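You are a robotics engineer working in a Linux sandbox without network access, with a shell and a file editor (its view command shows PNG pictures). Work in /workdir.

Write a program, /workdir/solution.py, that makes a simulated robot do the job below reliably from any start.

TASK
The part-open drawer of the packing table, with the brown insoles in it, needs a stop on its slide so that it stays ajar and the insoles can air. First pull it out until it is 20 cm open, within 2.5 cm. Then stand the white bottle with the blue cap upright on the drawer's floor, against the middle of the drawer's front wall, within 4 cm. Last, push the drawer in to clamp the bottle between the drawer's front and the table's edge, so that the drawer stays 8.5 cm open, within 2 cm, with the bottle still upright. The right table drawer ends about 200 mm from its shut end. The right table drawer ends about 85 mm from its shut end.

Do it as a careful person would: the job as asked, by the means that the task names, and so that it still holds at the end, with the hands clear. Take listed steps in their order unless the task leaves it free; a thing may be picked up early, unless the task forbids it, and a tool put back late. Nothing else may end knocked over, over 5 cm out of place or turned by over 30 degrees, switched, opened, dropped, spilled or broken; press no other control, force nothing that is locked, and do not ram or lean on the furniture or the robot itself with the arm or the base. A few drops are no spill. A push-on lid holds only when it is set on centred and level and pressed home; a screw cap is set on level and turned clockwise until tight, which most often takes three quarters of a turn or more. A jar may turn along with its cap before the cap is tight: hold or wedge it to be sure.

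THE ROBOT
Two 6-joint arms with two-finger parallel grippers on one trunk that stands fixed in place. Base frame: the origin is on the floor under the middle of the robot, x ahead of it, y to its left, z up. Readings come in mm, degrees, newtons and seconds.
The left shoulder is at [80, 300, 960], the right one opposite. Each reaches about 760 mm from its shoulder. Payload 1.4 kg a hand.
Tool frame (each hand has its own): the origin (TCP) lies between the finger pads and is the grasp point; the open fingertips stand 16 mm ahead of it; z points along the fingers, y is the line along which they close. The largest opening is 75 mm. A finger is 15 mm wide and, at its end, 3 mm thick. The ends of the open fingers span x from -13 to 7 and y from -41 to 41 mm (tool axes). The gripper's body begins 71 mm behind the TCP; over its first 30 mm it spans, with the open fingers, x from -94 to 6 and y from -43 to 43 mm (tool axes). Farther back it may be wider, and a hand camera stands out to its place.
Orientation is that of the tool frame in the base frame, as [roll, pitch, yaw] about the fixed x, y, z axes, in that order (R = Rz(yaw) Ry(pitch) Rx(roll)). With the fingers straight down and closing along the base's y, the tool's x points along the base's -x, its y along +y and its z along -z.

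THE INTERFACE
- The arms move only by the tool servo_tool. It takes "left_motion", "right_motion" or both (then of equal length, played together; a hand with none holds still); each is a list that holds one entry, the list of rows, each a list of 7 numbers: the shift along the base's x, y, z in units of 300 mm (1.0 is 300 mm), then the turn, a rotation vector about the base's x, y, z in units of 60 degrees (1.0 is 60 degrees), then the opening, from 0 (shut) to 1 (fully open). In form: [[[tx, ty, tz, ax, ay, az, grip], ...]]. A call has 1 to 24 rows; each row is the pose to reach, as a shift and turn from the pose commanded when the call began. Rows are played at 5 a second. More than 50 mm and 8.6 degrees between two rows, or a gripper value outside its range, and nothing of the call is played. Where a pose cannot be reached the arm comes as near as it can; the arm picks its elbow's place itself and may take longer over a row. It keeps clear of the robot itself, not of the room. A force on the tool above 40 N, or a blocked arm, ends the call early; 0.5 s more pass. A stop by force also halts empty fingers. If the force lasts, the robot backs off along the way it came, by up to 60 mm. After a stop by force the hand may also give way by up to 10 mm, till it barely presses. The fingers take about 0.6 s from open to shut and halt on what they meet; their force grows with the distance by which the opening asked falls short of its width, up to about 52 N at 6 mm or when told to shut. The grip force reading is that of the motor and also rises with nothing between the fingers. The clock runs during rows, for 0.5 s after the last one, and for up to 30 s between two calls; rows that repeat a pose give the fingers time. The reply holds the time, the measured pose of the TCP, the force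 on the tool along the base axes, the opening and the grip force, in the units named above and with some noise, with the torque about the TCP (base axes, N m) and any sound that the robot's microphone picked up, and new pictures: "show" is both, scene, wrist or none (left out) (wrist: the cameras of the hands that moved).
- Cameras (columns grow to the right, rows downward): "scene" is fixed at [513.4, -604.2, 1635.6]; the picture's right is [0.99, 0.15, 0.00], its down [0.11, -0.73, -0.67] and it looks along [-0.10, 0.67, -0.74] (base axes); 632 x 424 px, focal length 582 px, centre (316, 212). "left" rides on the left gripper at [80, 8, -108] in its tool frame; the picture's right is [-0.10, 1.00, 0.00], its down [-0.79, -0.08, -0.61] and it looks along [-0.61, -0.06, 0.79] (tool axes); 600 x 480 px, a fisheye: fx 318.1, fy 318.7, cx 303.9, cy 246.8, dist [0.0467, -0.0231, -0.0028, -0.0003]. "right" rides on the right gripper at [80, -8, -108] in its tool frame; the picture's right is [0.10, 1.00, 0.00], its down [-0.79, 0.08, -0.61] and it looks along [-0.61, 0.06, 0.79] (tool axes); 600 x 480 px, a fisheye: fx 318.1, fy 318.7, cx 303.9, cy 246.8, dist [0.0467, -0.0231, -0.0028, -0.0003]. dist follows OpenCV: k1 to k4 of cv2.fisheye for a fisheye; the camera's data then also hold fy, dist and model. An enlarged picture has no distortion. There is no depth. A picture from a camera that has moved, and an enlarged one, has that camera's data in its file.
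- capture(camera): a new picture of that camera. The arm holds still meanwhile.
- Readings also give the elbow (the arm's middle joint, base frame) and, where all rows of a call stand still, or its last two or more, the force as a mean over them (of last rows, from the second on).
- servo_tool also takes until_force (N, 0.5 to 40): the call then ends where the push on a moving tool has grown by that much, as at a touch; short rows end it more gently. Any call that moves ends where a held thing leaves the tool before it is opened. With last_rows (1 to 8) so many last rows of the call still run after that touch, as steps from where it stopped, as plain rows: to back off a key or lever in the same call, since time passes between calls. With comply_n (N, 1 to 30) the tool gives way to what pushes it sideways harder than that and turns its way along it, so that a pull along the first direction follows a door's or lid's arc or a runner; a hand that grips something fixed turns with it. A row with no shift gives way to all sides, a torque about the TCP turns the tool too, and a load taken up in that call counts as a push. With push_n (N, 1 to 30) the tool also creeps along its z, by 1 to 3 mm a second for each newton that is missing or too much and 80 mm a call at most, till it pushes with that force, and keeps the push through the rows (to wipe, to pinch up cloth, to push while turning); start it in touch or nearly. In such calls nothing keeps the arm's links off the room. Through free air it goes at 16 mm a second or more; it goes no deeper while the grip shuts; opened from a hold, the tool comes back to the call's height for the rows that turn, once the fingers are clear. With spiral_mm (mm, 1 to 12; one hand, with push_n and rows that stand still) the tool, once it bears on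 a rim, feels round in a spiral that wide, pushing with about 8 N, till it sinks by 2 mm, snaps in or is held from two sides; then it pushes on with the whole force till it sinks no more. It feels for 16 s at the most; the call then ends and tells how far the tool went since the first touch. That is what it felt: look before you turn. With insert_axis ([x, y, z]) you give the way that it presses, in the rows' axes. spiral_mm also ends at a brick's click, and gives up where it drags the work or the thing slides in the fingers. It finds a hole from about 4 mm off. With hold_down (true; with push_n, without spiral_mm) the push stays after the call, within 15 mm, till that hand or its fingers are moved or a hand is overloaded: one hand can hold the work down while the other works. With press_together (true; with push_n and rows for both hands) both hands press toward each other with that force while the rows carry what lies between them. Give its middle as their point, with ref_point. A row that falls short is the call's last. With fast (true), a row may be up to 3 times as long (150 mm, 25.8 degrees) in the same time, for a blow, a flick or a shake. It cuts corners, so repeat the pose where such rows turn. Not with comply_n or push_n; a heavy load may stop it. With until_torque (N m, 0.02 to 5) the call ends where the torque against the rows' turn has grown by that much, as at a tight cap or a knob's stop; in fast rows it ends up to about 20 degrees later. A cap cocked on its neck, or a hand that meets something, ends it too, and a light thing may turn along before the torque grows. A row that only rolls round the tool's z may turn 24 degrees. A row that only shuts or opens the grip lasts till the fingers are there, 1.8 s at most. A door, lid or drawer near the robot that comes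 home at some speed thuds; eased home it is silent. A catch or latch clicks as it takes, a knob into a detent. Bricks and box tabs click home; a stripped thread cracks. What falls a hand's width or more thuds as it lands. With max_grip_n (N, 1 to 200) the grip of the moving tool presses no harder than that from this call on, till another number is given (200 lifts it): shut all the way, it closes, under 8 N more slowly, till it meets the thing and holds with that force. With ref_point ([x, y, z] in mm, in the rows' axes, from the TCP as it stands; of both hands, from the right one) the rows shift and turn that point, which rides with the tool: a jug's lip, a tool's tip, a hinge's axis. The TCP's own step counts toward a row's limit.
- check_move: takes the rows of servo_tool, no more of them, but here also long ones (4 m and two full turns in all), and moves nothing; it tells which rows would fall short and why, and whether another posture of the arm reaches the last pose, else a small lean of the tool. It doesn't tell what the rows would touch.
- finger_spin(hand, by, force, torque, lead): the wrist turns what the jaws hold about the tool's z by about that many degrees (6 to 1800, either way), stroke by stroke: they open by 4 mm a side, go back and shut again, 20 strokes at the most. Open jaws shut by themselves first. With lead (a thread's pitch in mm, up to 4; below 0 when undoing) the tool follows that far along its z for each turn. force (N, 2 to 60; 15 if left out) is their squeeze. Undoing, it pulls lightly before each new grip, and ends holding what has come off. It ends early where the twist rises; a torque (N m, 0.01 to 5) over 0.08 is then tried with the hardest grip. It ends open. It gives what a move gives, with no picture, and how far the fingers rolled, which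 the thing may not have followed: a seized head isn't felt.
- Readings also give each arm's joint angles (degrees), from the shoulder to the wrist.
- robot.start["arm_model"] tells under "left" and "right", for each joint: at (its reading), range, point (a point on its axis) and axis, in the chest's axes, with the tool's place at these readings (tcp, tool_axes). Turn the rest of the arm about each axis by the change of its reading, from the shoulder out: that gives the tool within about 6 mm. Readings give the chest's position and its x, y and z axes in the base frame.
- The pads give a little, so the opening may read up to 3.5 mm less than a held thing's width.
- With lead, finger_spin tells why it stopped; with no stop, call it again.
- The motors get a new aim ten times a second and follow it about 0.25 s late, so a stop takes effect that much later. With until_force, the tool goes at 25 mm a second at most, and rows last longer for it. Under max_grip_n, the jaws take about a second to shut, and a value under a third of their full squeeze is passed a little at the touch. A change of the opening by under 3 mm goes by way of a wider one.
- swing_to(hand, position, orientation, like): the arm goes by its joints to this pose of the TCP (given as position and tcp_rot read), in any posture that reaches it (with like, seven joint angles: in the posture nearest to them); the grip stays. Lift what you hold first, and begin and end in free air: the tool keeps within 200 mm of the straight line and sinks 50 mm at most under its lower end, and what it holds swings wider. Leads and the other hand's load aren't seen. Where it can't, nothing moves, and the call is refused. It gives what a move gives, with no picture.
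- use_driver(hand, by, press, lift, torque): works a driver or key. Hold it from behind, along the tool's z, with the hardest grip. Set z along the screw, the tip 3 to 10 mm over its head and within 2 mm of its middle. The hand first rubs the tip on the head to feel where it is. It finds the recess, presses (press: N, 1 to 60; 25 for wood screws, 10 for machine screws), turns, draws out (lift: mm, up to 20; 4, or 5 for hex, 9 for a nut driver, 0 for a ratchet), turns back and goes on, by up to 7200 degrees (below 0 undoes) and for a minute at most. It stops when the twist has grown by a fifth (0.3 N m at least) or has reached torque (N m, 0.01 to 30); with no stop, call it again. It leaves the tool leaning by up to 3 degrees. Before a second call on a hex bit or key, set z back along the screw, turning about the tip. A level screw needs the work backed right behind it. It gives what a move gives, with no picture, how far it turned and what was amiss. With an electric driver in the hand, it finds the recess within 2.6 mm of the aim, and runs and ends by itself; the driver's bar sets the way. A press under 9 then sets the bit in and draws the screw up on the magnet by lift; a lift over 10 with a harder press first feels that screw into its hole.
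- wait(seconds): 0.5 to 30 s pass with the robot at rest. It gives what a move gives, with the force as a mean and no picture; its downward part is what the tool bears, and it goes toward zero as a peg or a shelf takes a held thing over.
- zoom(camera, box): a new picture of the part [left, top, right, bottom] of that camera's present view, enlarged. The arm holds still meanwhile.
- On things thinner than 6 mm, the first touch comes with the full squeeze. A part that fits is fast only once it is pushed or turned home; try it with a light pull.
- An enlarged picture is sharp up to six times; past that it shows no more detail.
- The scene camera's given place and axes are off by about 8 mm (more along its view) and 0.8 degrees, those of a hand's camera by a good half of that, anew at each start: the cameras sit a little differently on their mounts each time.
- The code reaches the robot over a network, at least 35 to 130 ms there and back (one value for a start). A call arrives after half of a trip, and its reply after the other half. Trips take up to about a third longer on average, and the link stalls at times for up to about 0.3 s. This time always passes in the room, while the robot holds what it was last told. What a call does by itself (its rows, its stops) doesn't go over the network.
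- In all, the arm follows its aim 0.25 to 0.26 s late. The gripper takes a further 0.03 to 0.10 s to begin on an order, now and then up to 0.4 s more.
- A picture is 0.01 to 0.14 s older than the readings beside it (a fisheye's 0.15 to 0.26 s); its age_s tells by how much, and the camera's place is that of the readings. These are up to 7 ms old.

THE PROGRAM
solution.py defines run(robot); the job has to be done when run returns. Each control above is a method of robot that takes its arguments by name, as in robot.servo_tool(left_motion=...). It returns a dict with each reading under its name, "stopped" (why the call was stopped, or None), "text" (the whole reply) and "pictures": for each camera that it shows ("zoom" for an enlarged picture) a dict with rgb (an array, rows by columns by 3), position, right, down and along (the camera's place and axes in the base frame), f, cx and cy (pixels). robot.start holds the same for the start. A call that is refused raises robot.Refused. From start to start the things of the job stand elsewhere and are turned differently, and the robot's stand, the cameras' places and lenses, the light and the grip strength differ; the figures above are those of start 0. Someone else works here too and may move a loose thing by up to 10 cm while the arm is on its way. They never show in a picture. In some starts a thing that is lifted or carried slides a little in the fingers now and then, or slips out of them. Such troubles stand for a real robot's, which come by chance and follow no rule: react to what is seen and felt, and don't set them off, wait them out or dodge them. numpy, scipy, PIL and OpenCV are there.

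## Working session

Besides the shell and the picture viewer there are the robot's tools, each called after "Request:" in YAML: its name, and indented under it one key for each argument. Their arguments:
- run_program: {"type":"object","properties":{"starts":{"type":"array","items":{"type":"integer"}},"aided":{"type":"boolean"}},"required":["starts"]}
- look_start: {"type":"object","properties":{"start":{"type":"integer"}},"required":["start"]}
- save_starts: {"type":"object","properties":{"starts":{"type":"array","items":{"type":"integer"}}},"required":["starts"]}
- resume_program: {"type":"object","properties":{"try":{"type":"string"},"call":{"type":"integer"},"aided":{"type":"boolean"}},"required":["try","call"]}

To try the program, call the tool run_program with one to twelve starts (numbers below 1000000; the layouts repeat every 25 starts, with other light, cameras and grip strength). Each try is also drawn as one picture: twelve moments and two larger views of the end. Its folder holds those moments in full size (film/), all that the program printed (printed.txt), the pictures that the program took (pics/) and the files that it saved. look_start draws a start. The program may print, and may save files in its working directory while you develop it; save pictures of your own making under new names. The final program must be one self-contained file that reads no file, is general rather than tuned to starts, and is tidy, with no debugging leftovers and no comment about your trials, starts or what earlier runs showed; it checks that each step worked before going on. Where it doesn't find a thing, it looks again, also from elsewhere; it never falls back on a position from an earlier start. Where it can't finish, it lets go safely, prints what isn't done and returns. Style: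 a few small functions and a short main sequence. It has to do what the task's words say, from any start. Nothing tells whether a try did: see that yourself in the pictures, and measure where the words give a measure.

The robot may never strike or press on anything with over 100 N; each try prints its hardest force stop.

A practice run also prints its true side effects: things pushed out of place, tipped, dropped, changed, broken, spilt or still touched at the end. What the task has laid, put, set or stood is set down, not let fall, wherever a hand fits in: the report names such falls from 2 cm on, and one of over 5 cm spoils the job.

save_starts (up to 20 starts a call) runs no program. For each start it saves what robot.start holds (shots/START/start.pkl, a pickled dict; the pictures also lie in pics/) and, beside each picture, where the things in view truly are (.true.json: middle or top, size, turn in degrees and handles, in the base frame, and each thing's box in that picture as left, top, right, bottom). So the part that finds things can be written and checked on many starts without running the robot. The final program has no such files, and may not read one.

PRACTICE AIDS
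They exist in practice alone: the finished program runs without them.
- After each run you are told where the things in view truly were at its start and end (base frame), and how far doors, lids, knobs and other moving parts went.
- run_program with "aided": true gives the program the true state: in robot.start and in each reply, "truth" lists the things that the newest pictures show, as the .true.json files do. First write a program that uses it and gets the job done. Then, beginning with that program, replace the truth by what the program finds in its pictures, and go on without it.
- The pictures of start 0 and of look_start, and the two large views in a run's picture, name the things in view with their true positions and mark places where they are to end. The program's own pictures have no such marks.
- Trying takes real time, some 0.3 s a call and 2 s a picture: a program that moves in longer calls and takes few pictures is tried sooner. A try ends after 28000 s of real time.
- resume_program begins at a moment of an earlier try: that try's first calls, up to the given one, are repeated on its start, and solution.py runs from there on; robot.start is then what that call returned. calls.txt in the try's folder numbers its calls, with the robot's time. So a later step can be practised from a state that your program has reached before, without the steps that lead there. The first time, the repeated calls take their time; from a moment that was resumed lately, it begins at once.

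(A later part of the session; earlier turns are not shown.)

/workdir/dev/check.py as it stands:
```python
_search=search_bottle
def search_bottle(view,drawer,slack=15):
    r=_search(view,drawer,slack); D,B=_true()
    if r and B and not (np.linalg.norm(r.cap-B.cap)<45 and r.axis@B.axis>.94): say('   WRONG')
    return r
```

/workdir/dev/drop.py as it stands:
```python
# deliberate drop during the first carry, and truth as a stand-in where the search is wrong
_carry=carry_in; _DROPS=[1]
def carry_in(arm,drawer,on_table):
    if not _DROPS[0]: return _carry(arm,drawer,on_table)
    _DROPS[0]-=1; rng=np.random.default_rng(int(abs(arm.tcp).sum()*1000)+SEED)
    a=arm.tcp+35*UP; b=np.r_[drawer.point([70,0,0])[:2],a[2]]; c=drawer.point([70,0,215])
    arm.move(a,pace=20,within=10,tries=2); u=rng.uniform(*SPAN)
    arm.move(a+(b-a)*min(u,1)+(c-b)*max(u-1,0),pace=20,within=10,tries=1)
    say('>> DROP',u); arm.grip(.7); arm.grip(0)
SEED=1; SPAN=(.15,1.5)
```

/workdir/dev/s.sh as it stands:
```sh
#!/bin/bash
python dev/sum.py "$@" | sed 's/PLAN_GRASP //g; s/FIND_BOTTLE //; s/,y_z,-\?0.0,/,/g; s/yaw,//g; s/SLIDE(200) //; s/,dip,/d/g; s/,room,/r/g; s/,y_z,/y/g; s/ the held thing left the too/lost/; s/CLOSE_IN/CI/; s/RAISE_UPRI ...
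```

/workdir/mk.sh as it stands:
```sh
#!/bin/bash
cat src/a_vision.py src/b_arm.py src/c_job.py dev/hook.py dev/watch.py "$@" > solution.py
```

Request:
run_program:
  starts: [50,51,52,53,54,55]

```text
start 50: the program ran to its end; ended at 127 s after 76 calls; force stops 0; side effects: none; picture: runs/022_start50/film.png
truly, at the start (base frame, mm): right table drawer middle [609.0, 30.0, 732.0], slid to 140.0 (shut 0.0, open 340.0); sole wash bottle middle [639.0, -18.0, 919.0], turned -101.0 degrees; right insole middle [645.0, 149.0, 709.0], turned -92.0 degrees; right insole middle [651.0, 151.0, 706.0], turned -89.0 degrees; lid middle [639.0, -18.0, 993.0], turned -101.0 degrees; emergency stop button middle [679.0, -572.0, 929.0], slid to 0.0 (shut 0.0, open 8.0); red stop button middle [679.0, -638.0, 912.0], slid to -0.0 (shut 0.0, open 4.0)
truly, at the end (base frame, mm): right table drawer middle [664.0, 30.0, 732.0], slid to 84.7 (shut 0.0, open 340.0); sole wash bottle middle [570.0, 14.0, 783.0], turned -87.0 degrees; lid middle [570.0, 14.0, 857.0], turned -87.0 degrees; right insole middle [700.0, 149.0, 709.0], turned -92.0 degrees; right insole middle [707.0, 151.0, 706.0], turned -89.0 degrees; emergency stop button middle [679.0, -572.0, 929.0], slid to 0.0 (shut 0.0, open 8.0); red stop button middle [679.0, -638.0, 912.0], slid to -0.0 (shut 0.0, open 4.0)
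truly, parts that move: right table drawer slides from 0 (shut) to 340 (open) mm: 140 at the start, 84.7 to 201.1 on the way, 84.7 at the end; emergency stop button slides from 0 (shut) to 8 (open) mm: 0 at the start, 0 to 0 on the way, 0 at the end; red stop button slides from 0 (shut) to 4 (open) mm: -0 at the start, -0 to -0 on the way, -0 at the end; detector power button slides from 0 (shut) to 3 (open) mm: -0 at the start, -0 to -0 on the way, -0 at the end

start 51: the program ran to its end; ended at 138 s after 84 calls; force stops 0; side effects: none; picture: runs/022_start51/film.png
truly, at the start (base frame, mm): right table drawer middle [609.0, -20.0, 732.0], slid to 140.0 (shut 0.0, open 340.0); sole wash bottle middle [638.0, -59.0, 919.0], turned -13.0 degrees; inside of the right drawer top [683.0, -20.0, 704.0], turned -90.0 degrees; lid middle [638.0, -59.0, 993.0], turned -13.0 degrees; right insole middle [645.0, 99.0, 709.0], turned -92.0 degrees; right insole middle [651.0, 101.0, 706.0], turned -89.0 degrees; emergency stop button middle [679.0, -622.0, 929.0], slid to 0.0 (shut 0.0, open 8.0); left insole middle [752.0, -129.0, 706.0], turned -90.0 degrees
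truly, at the end (base frame, mm): right table drawer middle [666.0, -20.0, 732.0], slid to 82.9 (shut 0.0, open 340.0); sole wash bottle middle [571.0, -13.0, 783.0], turned 15.0 degrees; lid middle [571.0, -13.0, 858.0], turned 15.0 degrees; right insole middle [702.0, 99.0, 709.0], turned -92.0 degrees; right insole middle [708.0, 101.0, 706.0], turned -89.0 degrees; emergency stop button middle [679.0, -622.0, 929.0], slid to 0.0 (shut 0.0, open 8.0)
truly, parts that move: right table drawer slides from 0 (shut) to 340 (open) mm: 140 at the start, 82.9 to 202 on the way, 82.9 at the end; emergency stop button slides from 0 (shut) to 8 (open) mm: 0 at the start, 0 to 0 on the way, 0 at the end; small right shoe strap turns from 0 (shut) to 47 (open) degrees: 22 at the start, 22 to 22 on the way, 22 at the end; detector power button slides from 0 (shut) to 3 (open) mm: -0 at the start, -0 to -0 on the way, -0 at the end; small right shoe strap root turns from 0 (shut) to 33 (open) degrees: 8 at the start, 8 to 8 on the way, 8 at the end

start 52: the program ran to its end; ended at 130 s after 77 calls; force stops 0; side effects: none; picture: runs/022_start52/film.png
truly, at the start (base frame, mm): right table drawer middle [609.0, 80.0, 732.0], slid to 140.0 (shut 0.0, open 340.0); sole wash bottle middle [661.0, 36.0, 919.0], turned 149.0 degrees; right insole middle [645.0, 199.0, 709.0], turned -92.0 degrees; right insole middle [651.0, 201.0, 706.0], turned -89.0 degrees; emergency stop button middle [679.0, -522.0, 929.0], slid to 0.0 (shut 0.0, open 8.0); lid middle [661.0, 36.0, 993.0], turned 149.0 degrees; red stop button middle [679.0, -588.0, 912.0], slid to -0.0 (shut 0.0, open 4.0); green start button middle [679.0, -636.0, 912.0], slid to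 -0.0 (shut 0.0, open 4.0)
truly, at the end (base frame, mm): right table drawer middle [664.0, 80.0, 732.0], slid to 84.5 (shut 0.0, open 340.0); sole wash bottle middle [570.0, 85.0, 783.0], turned 144.0 degrees; lid middle [570.0, 85.0, 858.0], turned 144.0 degrees; emergency stop button middle [679.0, -522.0, 929.0], slid to 0.0 (shut 0.0, open 8.0); right insole middle [700.0, 199.0, 709.0], turned -92.0 degrees; right insole middle [707.0, 201.0, 706.0], turned -89.0 degrees; red stop button middle [679.0, -588.0, 912.0], slid to -0.0 (shut 0.0, open 4.0); green start button middle [679.0, -636.0, 912.0], slid to -0.0 (shut 0.0, open 4.0)
truly, parts that move: right table drawer slides from 0 (shut) to 340 (open) mm: 140 at the start, 84.5 to 200 on the way, 84.5 at the end; emergency stop button slides from 0 (shut) to 8 (open) mm: 0 at the start, 0 to 0 on the way, 0 at the end; red stop button slides from 0 (shut) to 4 (open) mm: -0 at the start, -0 to -0 on the way, -0 at the end; green start button slides from 0 (shut) to 4 (open) mm: -0 at the start, -0 to -0 on the way, -0 at the end; detector power button slides from 0 (shut) to 3 (open) mm: -0 at the start, -0 to -0 on the way, -0 at the end; small right shoe strap turns from 0 (shut) to 47 (open) degrees: 22 at the start, 22 to 22 on the way, 22 at the end; small right shoe tongue turns from 0 (shut) to -55 (open) degrees: -50 at the start, -50 to -50 on the way, -50 at the end; small right shoe strap middle turns from 0 (shut) to 43 (open) degrees: 17.9 at the start, 17.9 to 17.9 on the way, 17.9 at the end

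start 53: the program ran to its end; ended at 128 s after 77 calls; force stops 0; side effects: none; picture: runs/022_start53/film.png
truly, at the start (base frame, mm): right table drawer middle [659.0, 80.0, 732.0], slid to 140.0 (shut 0.0, open 340.0); sole wash bottle middle [701.0, 23.0, 919.0], turned -157.0 degrees; inside of the right drawer top [733.0, 80.0, 704.0], turned -90.0 degrees; right insole middle [695.0, 199.0, 709.0], turned -92.0 degrees; right insole middle [701.0, 201.0, 706.0], turned -89.0 degrees; emergency stop button middle [729.0, -522.0, 929.0], slid to 0.0 (shut 0.0, open 8.0); lid middle [701.0, 23.0, 993.0], turned -157.0 degrees; red stop button middle [729.0, -588.0, 912.0], slid to -0.0 (shut 0.0, open 4.0)
truly, at the end (base frame, mm): right table drawer middle [716.0, 80.0, 732.0], slid to 82.5 (shut 0.0, open 340.0); sole wash bottle middle [622.0, 96.0, 784.0], turned -165.0 degrees; lid middle [619.0, 97.0, 858.0], turned -165.0 degrees; emergency stop button middle [729.0, -522.0, 929.0], slid to 0.0 (shut 0.0, open 8.0); right insole middle [752.0, 199.0, 709.0], turned -92.0 degrees; right insole middle [759.0, 201.0, 706.0], turned -89.0 degrees; red stop button middle [729.0, -588.0, 912.0], slid to -0.0 (shut 0.0, open 4.0)
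truly, parts that move: right table drawer slides from 0 (shut) to 340 (open) mm: 140 at the start, 82.5 to 197.9 on the way, 82.5 at the end; emergency stop button slides from 0 (shut) to 8 (open) mm: 0 at the start, 0 to 0 on the way, 0 at the end; red stop button slides from 0 (shut) to 4 (open) mm: -0 at the start, -0 to -0 on the way, -0 at the end; detector power button slides from 0 (shut) to 3 (open) mm: -0 at the start, -0 to -0 on the way, -0 at the end; small right shoe strap turns from 0 (shut) to 47 (open) degrees: 22 at the start, 22 to 22 on the way, 22 at the end; small right shoe tongue turns from 0 (shut) to -55 (open) degrees: -50 at the start, -50 to -50 on the way, -50 at the end; small right shoe strap middle turns from 0 (shut) to 43 (open) degrees: 17.9 at the start, 17.9 to 17.9 on the way, 17.9 at the end; small right shoe strap root turns from 0 (shut) to 33 (open) degrees: 8 at the start, 8 to 8 on the way, 8 at the end

start 54: the program ran to its end; ended at 137 s after 80 calls; force stops 0; side effects: none; picture: runs/022_start54/film.png
truly, at the start (base frame, mm): right table drawer middle [609.0, 30.0, 732.0], slid to 140.0 (shut 0.0, open 340.0); sole wash bottle middle [661.0, -30.0, 919.0], turned -100.0 degrees; right insole middle [645.0, 149.0, 709.0], turned -92.0 degrees; right insole middle [651.0, 151.0, 706.0], turned -89.0 degrees; lid middle [661.0, -30.0, 993.0], turned -100.0 degrees; emergency stop button middle [679.0, -572.0, 929.0], slid to 0.0 (shut 0.0, open 8.0); red stop button middle [679.0, -638.0, 912.0], slid to -0.0 (shut 0.0, open 4.0)
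truly, at the end (base frame, mm): right table drawer middle [664.0, 30.0, 732.0], slid to 84.5 (shut 0.0, open 340.0); sole wash bottle middle [570.0, 26.0, 783.0], turned -84.0 degrees; lid middle [570.0, 26.0, 858.0], turned -84.0 degrees; right insole middle [700.0, 149.0, 709.0], turned -92.0 degrees; right insole middle [707.0, 151.0, 706.0], turned -89.0 degrees; emergency stop button middle [679.0, -572.0, 929.0], slid to 0.0 (shut 0.0, open 8.0); red stop button middle [679.0, -638.0, 912.0], slid to -0.0 (shut 0.0, open 4.0)
truly, parts that move: right table drawer slides from 0 (shut) to 340 (open) mm: 140 at the start, 84.5 to 198.6 on the way, 84.5 at the end; emergency stop button slides from 0 (shut) to 8 (open) mm: 0 at the start, 0 to 0 on the way, 0 at the end; red stop button slides from 0 (shut) to 4 (open) mm: -0 at the start, -0 to -0 on the way, -0 at the end; small right shoe strap turns from 0 (shut) to 47 (open) degrees: 22 at the start, 22 to 22 on the way, 22 at the end; detector power button slides from 0 (shut) to 3 (open) mm: -0 at the start, -0 to -0 on the way, -0 at the end; small right shoe strap middle turns from 0 (shut) to 43 (open) degrees: 17.9 at the start, 17.9 to 17.9 on the way, 17.9 at the end; small right shoe strap root turns from 0 (shut) to 33 (open) degrees: 8 at the start, 8 to 8 on the way, 8 at the end

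start 55: the program ran to its end; ended at 138 s after 87 calls; force stops 0; side effects: none; picture: runs/022_start55/film.png
truly, at the start (base frame, mm): right table drawer middle [659.0, 30.0, 732.0], slid to 140.0 (shut 0.0, open 340.0); sole wash bottle middle [694.0, 12.0, 919.0], turned -102.0 degrees; inside of the right drawer top [733.0, 30.0, 704.0], turned -90.0 degrees; right insole middle [695.0, 149.0, 709.0], turned -92.0 degrees; right insole middle [701.0, 151.0, 706.0], turned -89.0 degrees; lid middle [694.0, 12.0, 993.0], turned -102.0 degrees; emergency stop button middle [729.0, -572.0, 929.0], slid to 0.0 (shut 0.0, open 8.0)
truly, at the end (base frame, mm): right table drawer middle [715.0, 30.0, 732.0], slid to 84.0 (shut 0.0, open 340.0); sole wash bottle middle [621.0, 28.0, 783.0], turned -110.0 degrees; inside of the right drawer top [789.0, 30.0, 704.0], turned -90.0 degrees; lid middle [620.0, 28.0, 858.0], turned -110.0 degrees; right insole middle [751.0, 149.0, 709.0], turned -92.0 degrees; right insole middle [757.0, 151.0, 706.0], turned -89.0 degrees; emergency stop button middle [729.0, -572.0, 929.0], slid to 0.0 (shut 0.0, open 8.0)
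truly, parts that move: right table drawer slides from 0 (shut) to 340 (open) mm: 140 at the start, 84 to 198.4 on the way, 84 at the end; emergency stop button slides from 0 (shut) to 8 (open) mm: 0 at the start, 0 to 0 on the way, 0 at the end; small right shoe strap turns from 0 (shut) to 47 (open) degrees: 22 at the start, 22 to 22 on the way, 22 at the end; small right shoe tongue turns from 0 (shut) to -55 (open) degrees: -50 at the start, -50 to -50 on the way, -50 at the end; small right shoe strap middle turns from 0 (shut) to 43 (open) degrees: 17.9 at the start, 17.9 to 17.9 on the way, 17.9 at the end; detector power button slides from 0 (shut) to 3 (open) mm: -0 at the start, -0 to -0 on the way, -0 at the end; small right shoe strap root turns from 0 (shut) to 33 (open) degrees: 8 at the start, 8 to 8 on the way, 8 at the end
```

```bash
cd /workdir && mkdir -p keep && cp solution.py keep/safe1.py && cp -r src keep/src1 && ./mk.sh dev/drop.py dev/check.py && cat dev/hook.py dev/watch.py dev/sum.py dev/sim.py
```

```text
# ---- development only
import pickle
_F=open('trace.txt','w'); LOG=[]; TRUTH={}; FITS=[]
np.set_printoptions(precision=1,suppress=True,linewidth=200)
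def say(*a):
    _F.write(' '.join(map(str,a))+'\n'); _F.flush()
def thing(r,name):
    return ([t for t in r.get('truth',[]) if t['name']==name]+[None])[0]
def brief(r):
    b,l,d=thing(r,'sole wash bottle'),thing(r,'lid'),thing(r,'right table drawer')
    return ' '.join([f"B{b['centre']} tilt {b['tilt']}" if b else '',f"cap{l['centre']}" if l else '',f"open {d['now']}" if d else ''])
class Spy:
    def __init__(s,robot): s._r=robot; s.start=robot.start; s.Refused=robot.Refused; s.n=0; LOG.append(('start',robot.start))
    def __getattr__(s,name):
        f=getattr(s._r,name)
        def g(**k):
            r=f(**k); s.n+=1
            if name=='servo_tool':
                for h in('left','right'):
                    if h+'_motion' in k:
                        m=np.array(k[h+'_motion'][0]); say(s.n,h[0].upper(),'t',r['time'],len(m),'d',m[-1,:3]*300,m[-1,3:6]*60,'->',r[h+'_position'],r[h+'_tcp_rot'],'F',r[h+'_ft_force'],'gap',r[h+'_finger_gap'],r[h+'_grip_force'],r['stopped'] or '')
            elif name=='check_move': say(s.n,'check',r['text'][:150].replace('\n',' '))
            else: say(s.n,name,k,brief(r))
            if r.get('pictures'): LOG.append((s.n,r)); TRUTH['pic']=r; TRUTH['n']=s.n
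            return r
        return g
def dump(): pickle.dump(LOG,open('log.pkl','wb')); pickle.dump(FITS,open('fits.pkl','wb'))
MODEL={'arm_model': {'left': {'at': [-0.08, 26.41, 0.0, 92.29, 62.09, 89.62, -0.32], 'range': [[-148.0, 173.0], [-88.0, 118.0], [0.0, 0.0], [2.0, 175.0], [-88.0, 88.0], [2.0, 178.0], [-118.0, 118.0]], 'point': [[60.0, 300.0, -40.9], [80.0, 300.0, 0.0], [80.0, 300.0, 0.0], [197.4, 300.2, 236.4], [441.1, 300.5, 171.4], [479.6, 300.6, 96.9], [439.6, 300.3, 62.1]], 'axis': [[0.0, 0.0, -1.0], [-0.0014, 1.0, 0.0], [0.0, 0.0, 0.0], [-0.0014, 1.0, 0.0], [-0.0014, 1.0, 0.0], [0.9999, 0.0014, -0.0137], [0.0137, 0.0066, 0.9999]], 'slides': [False, False, False, False, False, False, False], 'tcp': [393.9, 299.6, -68.3], 'tool_axes': [[-0.9999, 0.0041, 0.0137], [0.004, 1.0, -0.0067], [-0.0137, -0.0066, -0.9999]]}, 'right': {'at': [-0.11, 26.81, 0.0, 93.35, 60.58, 90.34, -0.24], 'range': [[-148.0, 173.0], [-88.0, 118.0], [0.0, 0.0], [2.0, 175.0], [-88.0, 88.0], [2.0, 178.0], [-118.0, 118.0]], 'point': [[60.0, -300.0, -40.9], [80.0, -300.0, 0.0], [80.0, -300.0, 0.0], [199.1, -300.2, 235.6], [441.1, -300.7, 164.4], [479.6, -300.8, 89.9], [439.6, -300.9, 55.1]], 'axis': [[0.0, 0.0, 1.0], [0.0019, 1.0, 0.0], [0.0, 0.0, 0.0], [0.0019, 1.0, 0.0], [0.0019, 1.0, 0.0], [-0.9999, 0.0019, 0.0129], [-0.0129, -0.0058, -0.9999]], 'slides': [False, False, False, False, False, False, False], 'tcp': [394.0, -301.8, -75.3], 'tool_axes': [[-0.9999, -0.0023, 0.0129], [-0.0024, 1.0, -0.0058], [-0.0129, -0.0058, -0.9999]]}}, 'chest position': [-0.1, -0.1, 959.8], 'chest axes': [[1.0, 0.0, 0.0], [0.0, 1.0, 0.0], [0.0, 0.0, 1.0]]}
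def resumed(robot):
    robot=Spy(robot)
    if 'arm_model' not in robot.start or len(robot.start['pictures'])<3:
        g=[min(1,robot.start.get(h+'_finger_gap',75)/75) for h in('left','right')]
        robot.start={**MODEL,**robot.servo_tool(left_motion=[[[0,0,0,0,0,0,g[0]]]],right_motion=[[[0,0,0,0,0,0,g[1]]]],show='both')}
    return robot
import time as _t, copy as _c, traceback as _tb
def _true():
    r=TRUTH.get('pic',{}); d,b,l=thing(r,'right table drawer'),thing(r,'sole wash bottle'),thing(r,'lid')
    D=d and Drawer([d['handles'][0][0]+51,d['handles'][0][1],704,0,d['now']])
    B=b and l and Bottle([*l['centre'],*(np.array(l['centre'])-b['centre'])],D)
    return D,B
_bf=best_fit
def best_fit(*a,**k):
    r=_bf(*a,**k); TRUTH['score']=round(float(r[1]),2); TRUTH['pose']=r[0]; return r
def _wrap(name):
    f=globals()[name]
    def g(*a,**k):
        t=_t.process_time(); TRUTH['score']=None
        if name in('fit_drawer','fit_bottle','search_bottle'): v0=a[0]; rec=dict(n=TRUTH.get('n'),fn=name,place=v0.place,axes=v0.axes,pivot=v0.pivot,slack=v0.slack,free=np.packbits(v0.free>.5),drawer=a[1].pose,guess=a[2] if name=='fit_bottle' else None)
        else: say('>>',name,*[x for x in a if isinstance(x,(int,float))])
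        r=f(*a,**k); D,B=_true(); t=round(_t.process_time()-t,1)
        if name=='fit_drawer': say('   drawer',TRUTH['score'],r and r.pose,'err',r and D and r.pose-D.pose,'fix',TRUTH['pose'][5:],t,'s')
        elif name in('fit_bottle','search_bottle'):
            say('  ',name,TRUTH['score'],r and f'cap {a[1].local(r.cap)} foot {a[1].local(r.foot)} tilt {r.tilt:.0f}',*(['| true cap',D.local(B.cap),'foot',D.local(B.foot),'abs err',r and r.cap-B.cap] if D and B else []),t,'s')
        elif name=='plan_grasp': say('   pose',r[0] and (r[0].hand,'yaw',round(bearing(r[1][:,2])),'dip',round(-np.degrees(np.arcsin(r[1][2,2]))),'y_z',round(float(r[1][2,1]),2),'room',round(float(clearance(a[1].drawer,pinch(a[1],r[1]),r[1],75*jaw_opening(a[1]))))),t,'s')
        elif name=='stands': say('>>','yes' if r else 'no')
        if name in('fit_drawer','fit_bottle','search_bottle'): FITS.append({**rec,'pose':TRUTH.get('pose'),'score':TRUTH['score'],'ok':r is not None})
        return r
    globals()[name]=g
for _n in 'fit_drawer fit_bottle search_bottle plan_grasp slide close_in raise_upright carry_in line_up lower let_go find_bottle stands'.split(): _wrap(_n)
_run=run
def run(robot):
    robot=resumed(robot)
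    try: _run(robot)
    except Exception: print(_tb.format_exc()[-900:])
    finally: dump()
import sys,re
for run in sys.argv[1:]:
    print('=====',run); out=[]; last=''; n=''
    for l in open(f'runs/{run}/trace.txt'):
        l=l.rstrip()
        m=re.match(r'(\d+) capture \{.camera.: .(\w)',l)
        if m: n=m.group(1)+m.group(2); t=re.search(r'tilt (\d+)',l); tt=t and t.group(1)
        if l.startswith('>>'):
            w=l[3:].split(); out.append('\n' *(w[0] in('find_bottle','close_in','carry_in','slide'))+w[0].upper()+(f'({float(w[1]):.0f})' if len(w)>1 else ''))
        elif 'search_bottle' in l or ('fit_bottle' in l and 'None |' in l):
            sc=l.split()[1]; e=re.search(r'tilt (\d+)',l); tr=re.search(r'true cap \[(.*?)\] foot \[(.*?)\]',l)
            f=lambda g:','.join(str(round(float(x))) for x in g.split())
            T=tr and f'<{f(tr.group(1))}|{f(tr.group(2))}>'
            out.append(f"{n}{'F' if 'fit_b' in l else ''}:{sc}/{'t'+e.group(1) if e else 'None'}"+(T if T and T!=last else '')); last=T or last
        elif 'WRONG' in l: out.append('WRONG')
        elif l.startswith('   pose'): out.append('P'+re.sub(r"['() ]",'',l[8:-6]))
        elif 'stopped' in l: out.append('STOP#'+l.split()[0]+' '+l[l.index('):')+2:][:28])
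    print(' '.join(out))
import sys,pickle,time,json,glob; sys.path[:0]=['src','dev']
exec(''.join(open(f).read() for f in sorted(glob.glob('/workdir/src/[a-c]_*.py'))))
np.set_printoptions(precision=1,suppress=True,linewidth=200)
class Fake: start=pickle.load(open('/workdir/shots/0/start.pkl','rb'))
L,R=Arm(Fake,'left'),Arm(Fake,'right')
def dr(hx,hy,o): return Drawer([hx+51,hy,704,0,140]).opened_to(o)
```

View /workdir/runs/022_start53/film.png

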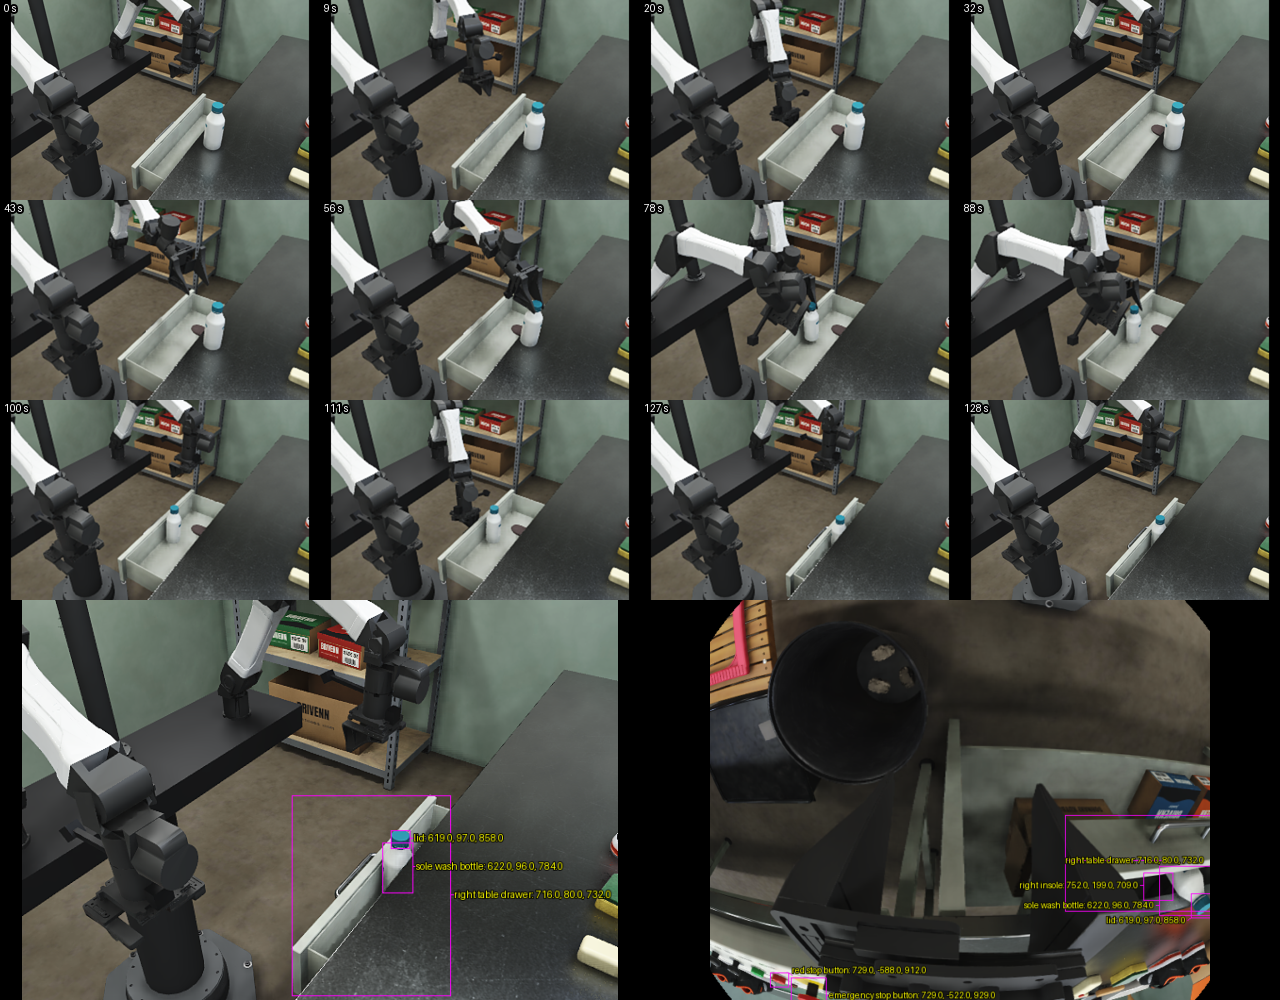

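Request:
run_program:
  starts: [36,39,41,47,6,9]
  aided: true

```text
start 36: the program ran to its end; ended at 627 s after 371 calls; force stops 1, the hardest at 40 N; side effects: wash bottle was dropped, not set down; sole wash bottle was let fall 13 cm into its place; picture: runs/023_start36/film.png
truly, at the start (base frame, mm): right table drawer middle [609.0, 30.0, 732.0], slid to 140.0 (shut 0.0, open 340.0); sole wash bottle middle [645.0, -5.0, 919.0], turned -13.0 degrees; right insole middle [645.0, 149.0, 709.0], turned -92.0 degrees; right insole middle [651.0, 151.0, 706.0], turned -89.0 degrees; emergency stop button middle [679.0, -572.0, 929.0], slid to 0.0 (shut 0.0, open 8.0); lid middle [645.0, -5.0, 993.0], turned -14.0 degrees; red stop button middle [679.0, -638.0, 912.0], slid to -0.0 (shut 0.0, open 4.0)
truly, at the end (base frame, mm): right table drawer middle [664.0, 30.0, 732.0], slid to 84.5 (shut 0.0, open 340.0); sole wash bottle middle [570.0, 25.0, 783.0], turned -35.0 degrees; lid middle [570.0, 25.0, 858.0], turned -35.0 degrees; right insole middle [700.0, 150.0, 709.0], turned -93.0 degrees; right insole middle [707.0, 151.0, 706.0], turned -89.0 degrees; emergency stop button middle [679.0, -572.0, 929.0], slid to 0.0 (shut 0.0, open 8.0); red stop button middle [679.0, -638.0, 912.0], slid to -0.0 (shut 0.0, open 4.0)
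truly, parts that move: right table drawer slides from 0 (shut) to 340 (open) mm: 140 at the start, 84.5 to 201 on the way, 84.5 at the end; emergency stop button slides from 0 (shut) to 8 (open) mm: 0 at the start, 0 to 0 on the way, 0 at the end; red stop button slides from 0 (shut) to 4 (open) mm: -0 at the start, -0 to -0 on the way, -0 at the end; detector power button slides from 0 (shut) to 3 (open) mm: -0 at the start, -0 to -0 on the way, -0 at the end

start 39: the program ran to its end; ended at 222 s after 137 calls; force stops 0; side effects: none; picture: runs/023_start39/film.png
truly, at the start (base frame, mm): right table drawer middle [609.0, 80.0, 732.0], slid to 140.0 (shut 0.0, open 340.0); sole wash bottle middle [660.0, 27.0, 919.0], turned 153.0 degrees; inside of the right drawer top [683.0, 80.0, 704.0], turned -90.0 degrees; right insole middle [645.0, 199.0, 709.0], turned -92.0 degrees; right insole middle [651.0, 201.0, 706.0], turned -89.0 degrees; emergency stop button middle [679.0, -522.0, 929.0], slid to 0.0 (shut 0.0, open 8.0); lid middle [660.0, 27.0, 993.0], turned 153.0 degrees; red stop button middle [679.0, -588.0, 912.0], slid to -0.0 (shut 0.0, open 4.0); green start button middle [679.0, -636.0, 912.0], slid to -0.0 (shut 0.0, open 4.0)
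truly, at the end (base frame, mm): right table drawer middle [665.0, 80.0, 732.0], slid to 84.1 (shut 0.0, open 340.0); sole wash bottle middle [571.0, 98.0, 783.0], turned 171.0 degrees; inside of the right drawer top [739.0, 80.0, 704.0], turned -90.0 degrees; lid middle [570.0, 98.0, 858.0], turned 171.0 degrees; emergency stop button middle [679.0, -522.0, 929.0], slid to 0.0 (shut 0.0, open 8.0); right insole middle [701.0, 199.0, 709.0], turned -92.0 degrees; right insole middle [707.0, 201.0, 706.0], turned -89.0 degrees; red stop button middle [679.0, -588.0, 912.0], slid to -0.0 (shut 0.0, open 4.0); green start button middle [679.0, -636.0, 912.0], slid to -0.0 (shut 0.0, open 4.0)
truly, parts that move: right table drawer slides from 0 (shut) to 340 (open) mm: 140 at the start, 84.1 to 200.5 on the way, 84.1 at the end; emergency stop button slides from 0 (shut) to 8 (open) mm: 0 at the start, 0 to 0 on the way, 0 at the end; red stop button slides from 0 (shut) to 4 (open) mm: -0 at the start, -0 to -0 on the way, -0 at the end; green start button slides from 0 (shut) to 4 (open) mm: -0 at the start, -0 to -0 on the way, -0 at the end; detector power button slides from 0 (shut) to 3 (open) mm: -0 at the start, -0 to -0 on the way, -0 at the end; small right shoe strap turns from 0 (shut) to 47 (open) degrees: 22 at the start, 22 to 22 on the way, 22 at the end; small right shoe tongue turns from 0 (shut) to -55 (open) degrees: -50 at the start, -50 to -50 on the way, -50 at the end; small right shoe strap middle turns from 0 (shut) to 43 (open) degrees: 17.9 at the start, 17.9 to 17.9 on the way, 17.9 at the end

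start 41: the program ran to its end; ended at 371 s after 216 calls; force stops 2, the hardest at 40 N; side effects: wash bottle tipped; wash bottle was dropped, not set down; picture: runs/023_start41/film.png
truly, at the start (base frame, mm): right table drawer middle [659.0, 30.0, 732.0], slid to 140.0 (shut 0.0, open 340.0); sole wash bottle middle [708.0, -18.0, 919.0], turned -66.0 degrees; right insole middle [695.0, 149.0, 709.0], turned -92.0 degrees; right insole middle [701.0, 151.0, 706.0], turned -89.0 degrees; emergency stop button middle [729.0, -572.0, 929.0], slid to 0.0 (shut 0.0, open 8.0); lid middle [708.0, -18.0, 993.0], turned -66.0 degrees
truly, at the end (base frame, mm): right table drawer middle [614.0, 30.0, 732.0], slid to 184.8 (shut 0.0, open 340.0); sole wash bottle middle [539.0, -90.0, 732.0], turned -180.0 degrees; inside of the right drawer top [688.0, 30.0, 704.0], turned -90.0 degrees; lid middle [540.0, -165.0, 732.0], turned -180.0 degrees; right insole middle [650.0, 149.0, 709.0], turned -92.0 degrees; right insole middle [657.0, 151.0, 706.0], turned -89.0 degrees; emergency stop button middle [729.0, -572.0, 929.0], slid to 0.0 (shut 0.0, open 8.0)
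truly, parts that move: right table drawer slides from 0 (shut) to 340 (open) mm: 140 at the start, 140 to 202.7 on the way, 184.8 at the end; emergency stop button slides from 0 (shut) to 8 (open) mm: 0 at the start, 0 to 0 on the way, 0 at the end; detector power button slides from 0 (shut) to 3 (open) mm: -0 at the start, -0 to -0 on the way, -0 at the end; small right shoe strap turns from 0 (shut) to 47 (open) degrees: 22 at the start, 22 to 22 on the way, 22 at the end; small right shoe strap middle turns from 0 (shut) to 43 (open) degrees: 17.9 at the start, 17.9 to 17.9 on the way, 17.9 at the end
Not done: the bottle does not stand against the front wall

start 47: the program ran to its end; ended at 166 s after 104 calls; force stops 0; side effects: none; picture: runs/023_start47/film.png
truly, at the start (base frame, mm): right table drawer middle [609.0, -20.0, 732.0], slid to 140.0 (shut 0.0, open 340.0); sole wash bottle middle [667.0, -52.0, 919.0], turned 109.0 degrees; right insole middle [645.0, 99.0, 709.0], turned -92.0 degrees; right insole middle [651.0, 101.0, 706.0], turned -89.0 degrees; lid middle [667.0, -52.0, 993.0], turned 109.0 degrees; emergency stop button middle [679.0, -622.0, 929.0], slid to 0.0 (shut 0.0, open 8.0); left insole middle [752.0, -129.0, 706.0], turned -90.0 degrees
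truly, at the end (base frame, mm): right table drawer middle [664.0, -20.0, 732.0], slid to 84.5 (shut 0.0, open 340.0); sole wash bottle middle [571.0, -26.0, 784.0], turned 119.0 degrees; inside of the right drawer top [738.0, -20.0, 704.0], turned -90.0 degrees; lid middle [569.0, -26.0, 858.0], turned 119.0 degrees; right insole middle [700.0, 99.0, 709.0], turned -92.0 degrees; right insole middle [707.0, 101.0, 706.0], turned -89.0 degrees; emergency stop button middle [679.0, -622.0, 929.0], slid to 0.0 (shut 0.0, open 8.0)
truly, parts that move: right table drawer slides from 0 (shut) to 340 (open) mm: 140 at the start, 84.5 to 203.2 on the way, 84.5 at the end; emergency stop button slides from 0 (shut) to 8 (open) mm: 0 at the start, 0 to 0 on the way, 0 at the end; detector power button slides from 0 (shut) to 3 (open) mm: -0 at the start, -0 to -0 on the way, -0 at the end; small right shoe strap turns from 0 (shut) to 47 (open) degrees: 22 at the start, 22 to 22 on the way, 22 at the end; small right shoe strap root turns from 0 (shut) to 33 (open) degrees: 8 at the start, 8 to 8 on the way, 8 at the end; small right shoe strap middle turns from 0 (shut) to 43 (open) degrees: 17.9 at the start, 17.9 to 17.9 on the way, 17.9 at the end; small right shoe tongue turns from 0 (shut) to -55 (open) degrees: -50 at the start, -50 to -50 on the way, -50 at the end

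start 6: the program ran to its end; ended at 172 s after 107 calls; force stops 0; side effects: wash bottle was dropped, not set down; sole wash bottle was let fall 9 cm into its place; picture: runs/023_start6/film.png
truly, at the start (base frame, mm): right table drawer middle [609.0, 30.0, 732.0], slid to 140.0 (shut 0.0, open 340.0); sole wash bottle middle [666.0, -31.0, 919.0], turned 71.0 degrees; right insole middle [645.0, 149.0, 709.0], turned -92.0 degrees; right insole middle [651.0, 151.0, 706.0], turned -89.0 degrees; emergency stop button middle [679.0, -572.0, 929.0], slid to 0.0 (shut 0.0, open 8.0); lid middle [666.0, -31.0, 993.0], turned 71.0 degrees; red stop button middle [679.0, -638.0, 912.0], slid to -0.0 (shut 0.0, open 4.0)
truly, at the end (base frame, mm): right table drawer middle [666.0, 30.0, 732.0], slid to 82.8 (shut 0.0, open 340.0); sole wash bottle middle [571.0, 27.0, 783.0], turned 75.0 degrees; inside of the right drawer top [740.0, 30.0, 704.0], turned -90.0 degrees; lid middle [571.0, 27.0, 858.0], turned 75.0 degrees; right insole middle [702.0, 149.0, 709.0], turned -92.0 degrees; right insole middle [709.0, 151.0, 706.0], turned -89.0 degrees; emergency stop button middle [679.0, -572.0, 929.0], slid to 0.0 (shut 0.0, open 8.0); red stop button middle [679.0, -638.0, 912.0], slid to -0.0 (shut 0.0, open 4.0)
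truly, parts that move: right table drawer slides from 0 (shut) to 340 (open) mm: 140 at the start, 82.8 to 200.9 on the way, 82.8 at the end; emergency stop button slides from 0 (shut) to 8 (open) mm: 0 at the start, 0 to 0 on the way, 0 at the end; red stop button slides from 0 (shut) to 4 (open) mm: -0 at the start, -0 to -0 on the way, -0 at the end; detector power button slides from 0 (shut) to 3 (open) mm: -0 at the start, -0 to -0 on the way, -0 at the end; small right shoe strap turns from 0 (shut) to 47 (open) degrees: 22 at the start, 22 to 22 on the way, 22 at the end; small right shoe strap root turns from 0 (shut) to 33 (open) degrees: 8 at the start, 8 to 8 on the way, 8 at the end

start 9: the program ran to its end; ended at 449 s after 273 calls; force stops 0; side effects: none; picture: runs/023_start9/film.png
truly, at the start (base frame, mm): right table drawer middle [609.0, 30.0, 732.0], slid to 140.0 (shut 0.0, open 340.0); sole wash bottle middle [659.0, -21.0, 919.0], turned 68.0 degrees; inside of the right drawer top [683.0, 30.0, 704.0], turned -90.0 degrees; right insole middle [645.0, 149.0, 709.0], turned -92.0 degrees; right insole middle [651.0, 151.0, 706.0], turned -89.0 degrees; emergency stop button middle [679.0, -572.0, 929.0], slid to 0.0 (shut 0.0, open 8.0); lid middle [659.0, -21.0, 993.0], turned 68.0 degrees; red stop button middle [679.0, -638.0, 912.0], slid to -0.0 (shut 0.0, open 4.0)
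truly, at the end (base frame, mm): right table drawer middle [664.0, 30.0, 732.0], slid to 84.7 (shut 0.0, open 340.0); sole wash bottle middle [570.0, 25.0, 783.0], turned 31.0 degrees; inside of the right drawer top [738.0, 30.0, 704.0], turned -90.0 degrees; lid middle [569.0, 25.0, 858.0], turned 31.0 degrees; right insole middle [700.0, 149.0, 709.0], turned -92.0 degrees; right insole middle [707.0, 151.0, 706.0], turned -89.0 degrees; emergency stop button middle [679.0, -572.0, 929.0], slid to 0.0 (shut 0.0, open 8.0); red stop button middle [679.0, -638.0, 912.0], slid to -0.0 (shut 0.0, open 4.0)
truly, parts that move: right table drawer slides from 0 (shut) to 340 (open) mm: 140 at the start, 84.6 to 211.5 on the way, 84.7 at the end; emergency stop button slides from 0 (shut) to 8 (open) mm: 0 at the start, 0 to 0 on the way, 0 at the end; red stop button slides from 0 (shut) to 4 (open) mm: -0 at the start, -0 to -0 on the way, -0 at the end; detector power button slides from 0 (shut) to 3 (open) mm: -0 at the start, -0 to -0 on the way, -0 at the end; small right shoe strap turns from 0 (shut) to 47 (open) degrees: 22 at the start, 22 to 22 on the way, 22 at the end; small right shoe strap middle turns from 0 (shut) to 43 (open) degrees: 17.9 at the start, 17.9 to 17.9 on the way, 17.9 at the end; small right shoe strap root turns from 0 (shut) to 33 (open) degrees: 8 at the start, 8 to 8 on the way, 8 at the end
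```

```bash
cd /workdir && M=30 W=260 dev/s.sh 023_start36 023_start41 023_start9
```

```text
===== 023_start36
50s:0.24/None<74,-202,28|94,-50,28> 53r:0.09/None 56r:0.07/None 60l:0.03/None 62l:0.41/t89 Pright,-12d82y-0.14r9 
CI 68r:0.43/t90 Pright,-57d77y-0.15r8 RAISE LOWER(2) LET_GO 
94s:0.14/None<137,-136,28|61,-3,28> 96r:0.46/t90 Pright,-34d68y-0.17r6 
CI 101r:0.36/t90 Pright,-7d54y-0.5r6 STOP#106  the force on the tool passe 
113s:0.13/None 116r:0.46/t90 Pright,-35d68y-0.17r6 
CI 122r:0.47/t89 Pright,0d67y-0.34r12 RAISE LOWER(11) LET_GO 
156s:0.05/None<140,-77,28|95,69,28> 159r:0.45/t90 Pright,18d67y-0.38r4 
CI 165r:0.44/t91 Pright,19d67y-0.39r10 RAISE LOWER(4) LET_GO 
187s:0.28/t89<52,-99,28|102,46,28> 190r:0.35/t92 Pright,84d88y0.01r1 
CI 196r:0.41/t92 Pright,112d74y0.19r7 RAISE LOWER(-3) LET_GO 
222s:0.27/t92<58,-75,28|126,62,28> WRONG 225r:0.37/t92 Pleft,-79d79y-0.12r4 
CI 230l:0.44/t91 Pleft,-99d70y-0.11r7 RAISE LOWER(-118) LET_GO 
250s:0.29/t90<61,-75,28|124,64,28> WRONG 253r:0.39/t92 Pleft,-84d80y-0.09r5 
CI 258l:0.44/t91 Pleft,-79d66y-0.25r4 RAISE LOWER(-121) LET_GO 
276s:0.26/t91<67,-77,28|124,65,28> WRONG 279r:0.36/t92 Pright,-16d77y-0.23r2 
CI 285r:0.42/t92 Pright,85d67y0.13r6 RAISE LOWER(4) LET_GO 
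309s:0.3/t1<101,58,153|101,58,0> 312r:0.35/t1 Pleft,-20d30r17 
CI 316l:0.44/t0 Pleft,-20d30r17 
CARRY LOWER(23) LET_GO STANDS YES 
SLIDE(75) STANDS YES
===== 023_start41
46s:0.4/t90<48,-201,28|48,-48,28> Pright,-64d89r-1 
CI 50r:0.38/t90 Pright,-9d89y0.01r1 STOP#62  the arm was blocked (hand o 
69s:0.4/t89<56,-201,28|56,-48,28> Pright,-71d89r1 
CI 72r:0.37/t89 Pright,-32d89y0.02r3 STOP#82  the arm was blocked (hand o 
89s:0.4/t90<52,-199,27|52,-46,27> Pright,-28d90y0.01r-2 
CI 93r:0.37/t89 Pright,79d80y0.03r-1 STOP#102  the force on the tool passe 
109s:0.4/t90<51,-198,28|51,-45,28> Pright,-71d90r-2 
CI 113r:0.37/t89 Pright,-43d89y0.02r1 STOP#122  the arm was blocked (hand o 
128s:0.39/t90<52,-195,27|52,-42,27> Pright,-147d89y-0.01r-2 
CI 131r:0.37/t91 Pright,89d79r1 STOP#140  the force on the tool passe 
147s:0.39/t90<52,-195,28|50,-42,28> Pright,-149d90y-0.01r-3 
CI 150r:0.37/t90 Pright,88d80y0.01r1 
164s:0.39/t90<52,-195,28|52,-42,28> Pright,-12d90r2 
CI 167r:0.38/t90 Pright,87d80y0.01r1 
181s:0.38/t90<52,-195,28|50,-42,28> Pright,-128d90r-2 
CI 184r:0.37/t90 Pright,87d80y0.01r1 
199s:0.38/t89<52,-195,28|52,-42,28> Pright,-119d89y-0.01r-4 
CI 202r:0.37/t90 Pright,87d80y0.01r1
===== 023_start9
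43s:0.39/t89<57,-190,28|102,-44,28> Pright,180d86y0.06r13 
CI 46r:0.44/t90 Pright,154d87y0.05r9 RAISE LOWER(-8) LET_GO 
74s:0.34/t90<27,-76,28|156,6,28> Pleft,-107d64y-0.3r2 
CI 77l:0.4/t89 Pleft,-108d63y-0.31r1 RAISE LOWER(-124) LET_GO 
95s:0.35/t90<28,-78,28|159,2,28> Pleft,-108d63y-0.31r0 
CI 98l:0.39/t90 Pleft,-108d63y-0.32r4 RAISE LOWER(-126) LET_GO 
118s:0.36/t89<32,-82,28|160,2,28> Pright,88d74y0.23r0 
CI 120r:0.43/t92 Pright,114d77y0.22r4 RAISE STOP#131 lost LOWER(2) LET_GO 
145s:0.24/t2<102,4,145|145,60,9> WRONG 147r:0.11/None 150r:0.2/None 154l:0.12/None 157l:0.16/None Pleft,-20d30r15 
CI 161l:0.21/None 161lF:0.1/None 
167s:0.24/t4 WRONG 170r:0.09/None 173r:0.21/None 178l:0.1/None 181l:0.16/None Pleft,-20d30r15 
CI 186l:0.22/None Pleft,-26d41y0.44r40 RAISE LOWER(5) LET_GO 
209s:0.31/t1<126,45,153|126,45,0> 212r:0.32/t1 Pleft,-20d30r16 
CI 216l:0.43/t1 Pleft,-20d30r17 
CARRY LOWER(22) LET_GO STANDS YES 
SLIDE(75) STANDS YES
```

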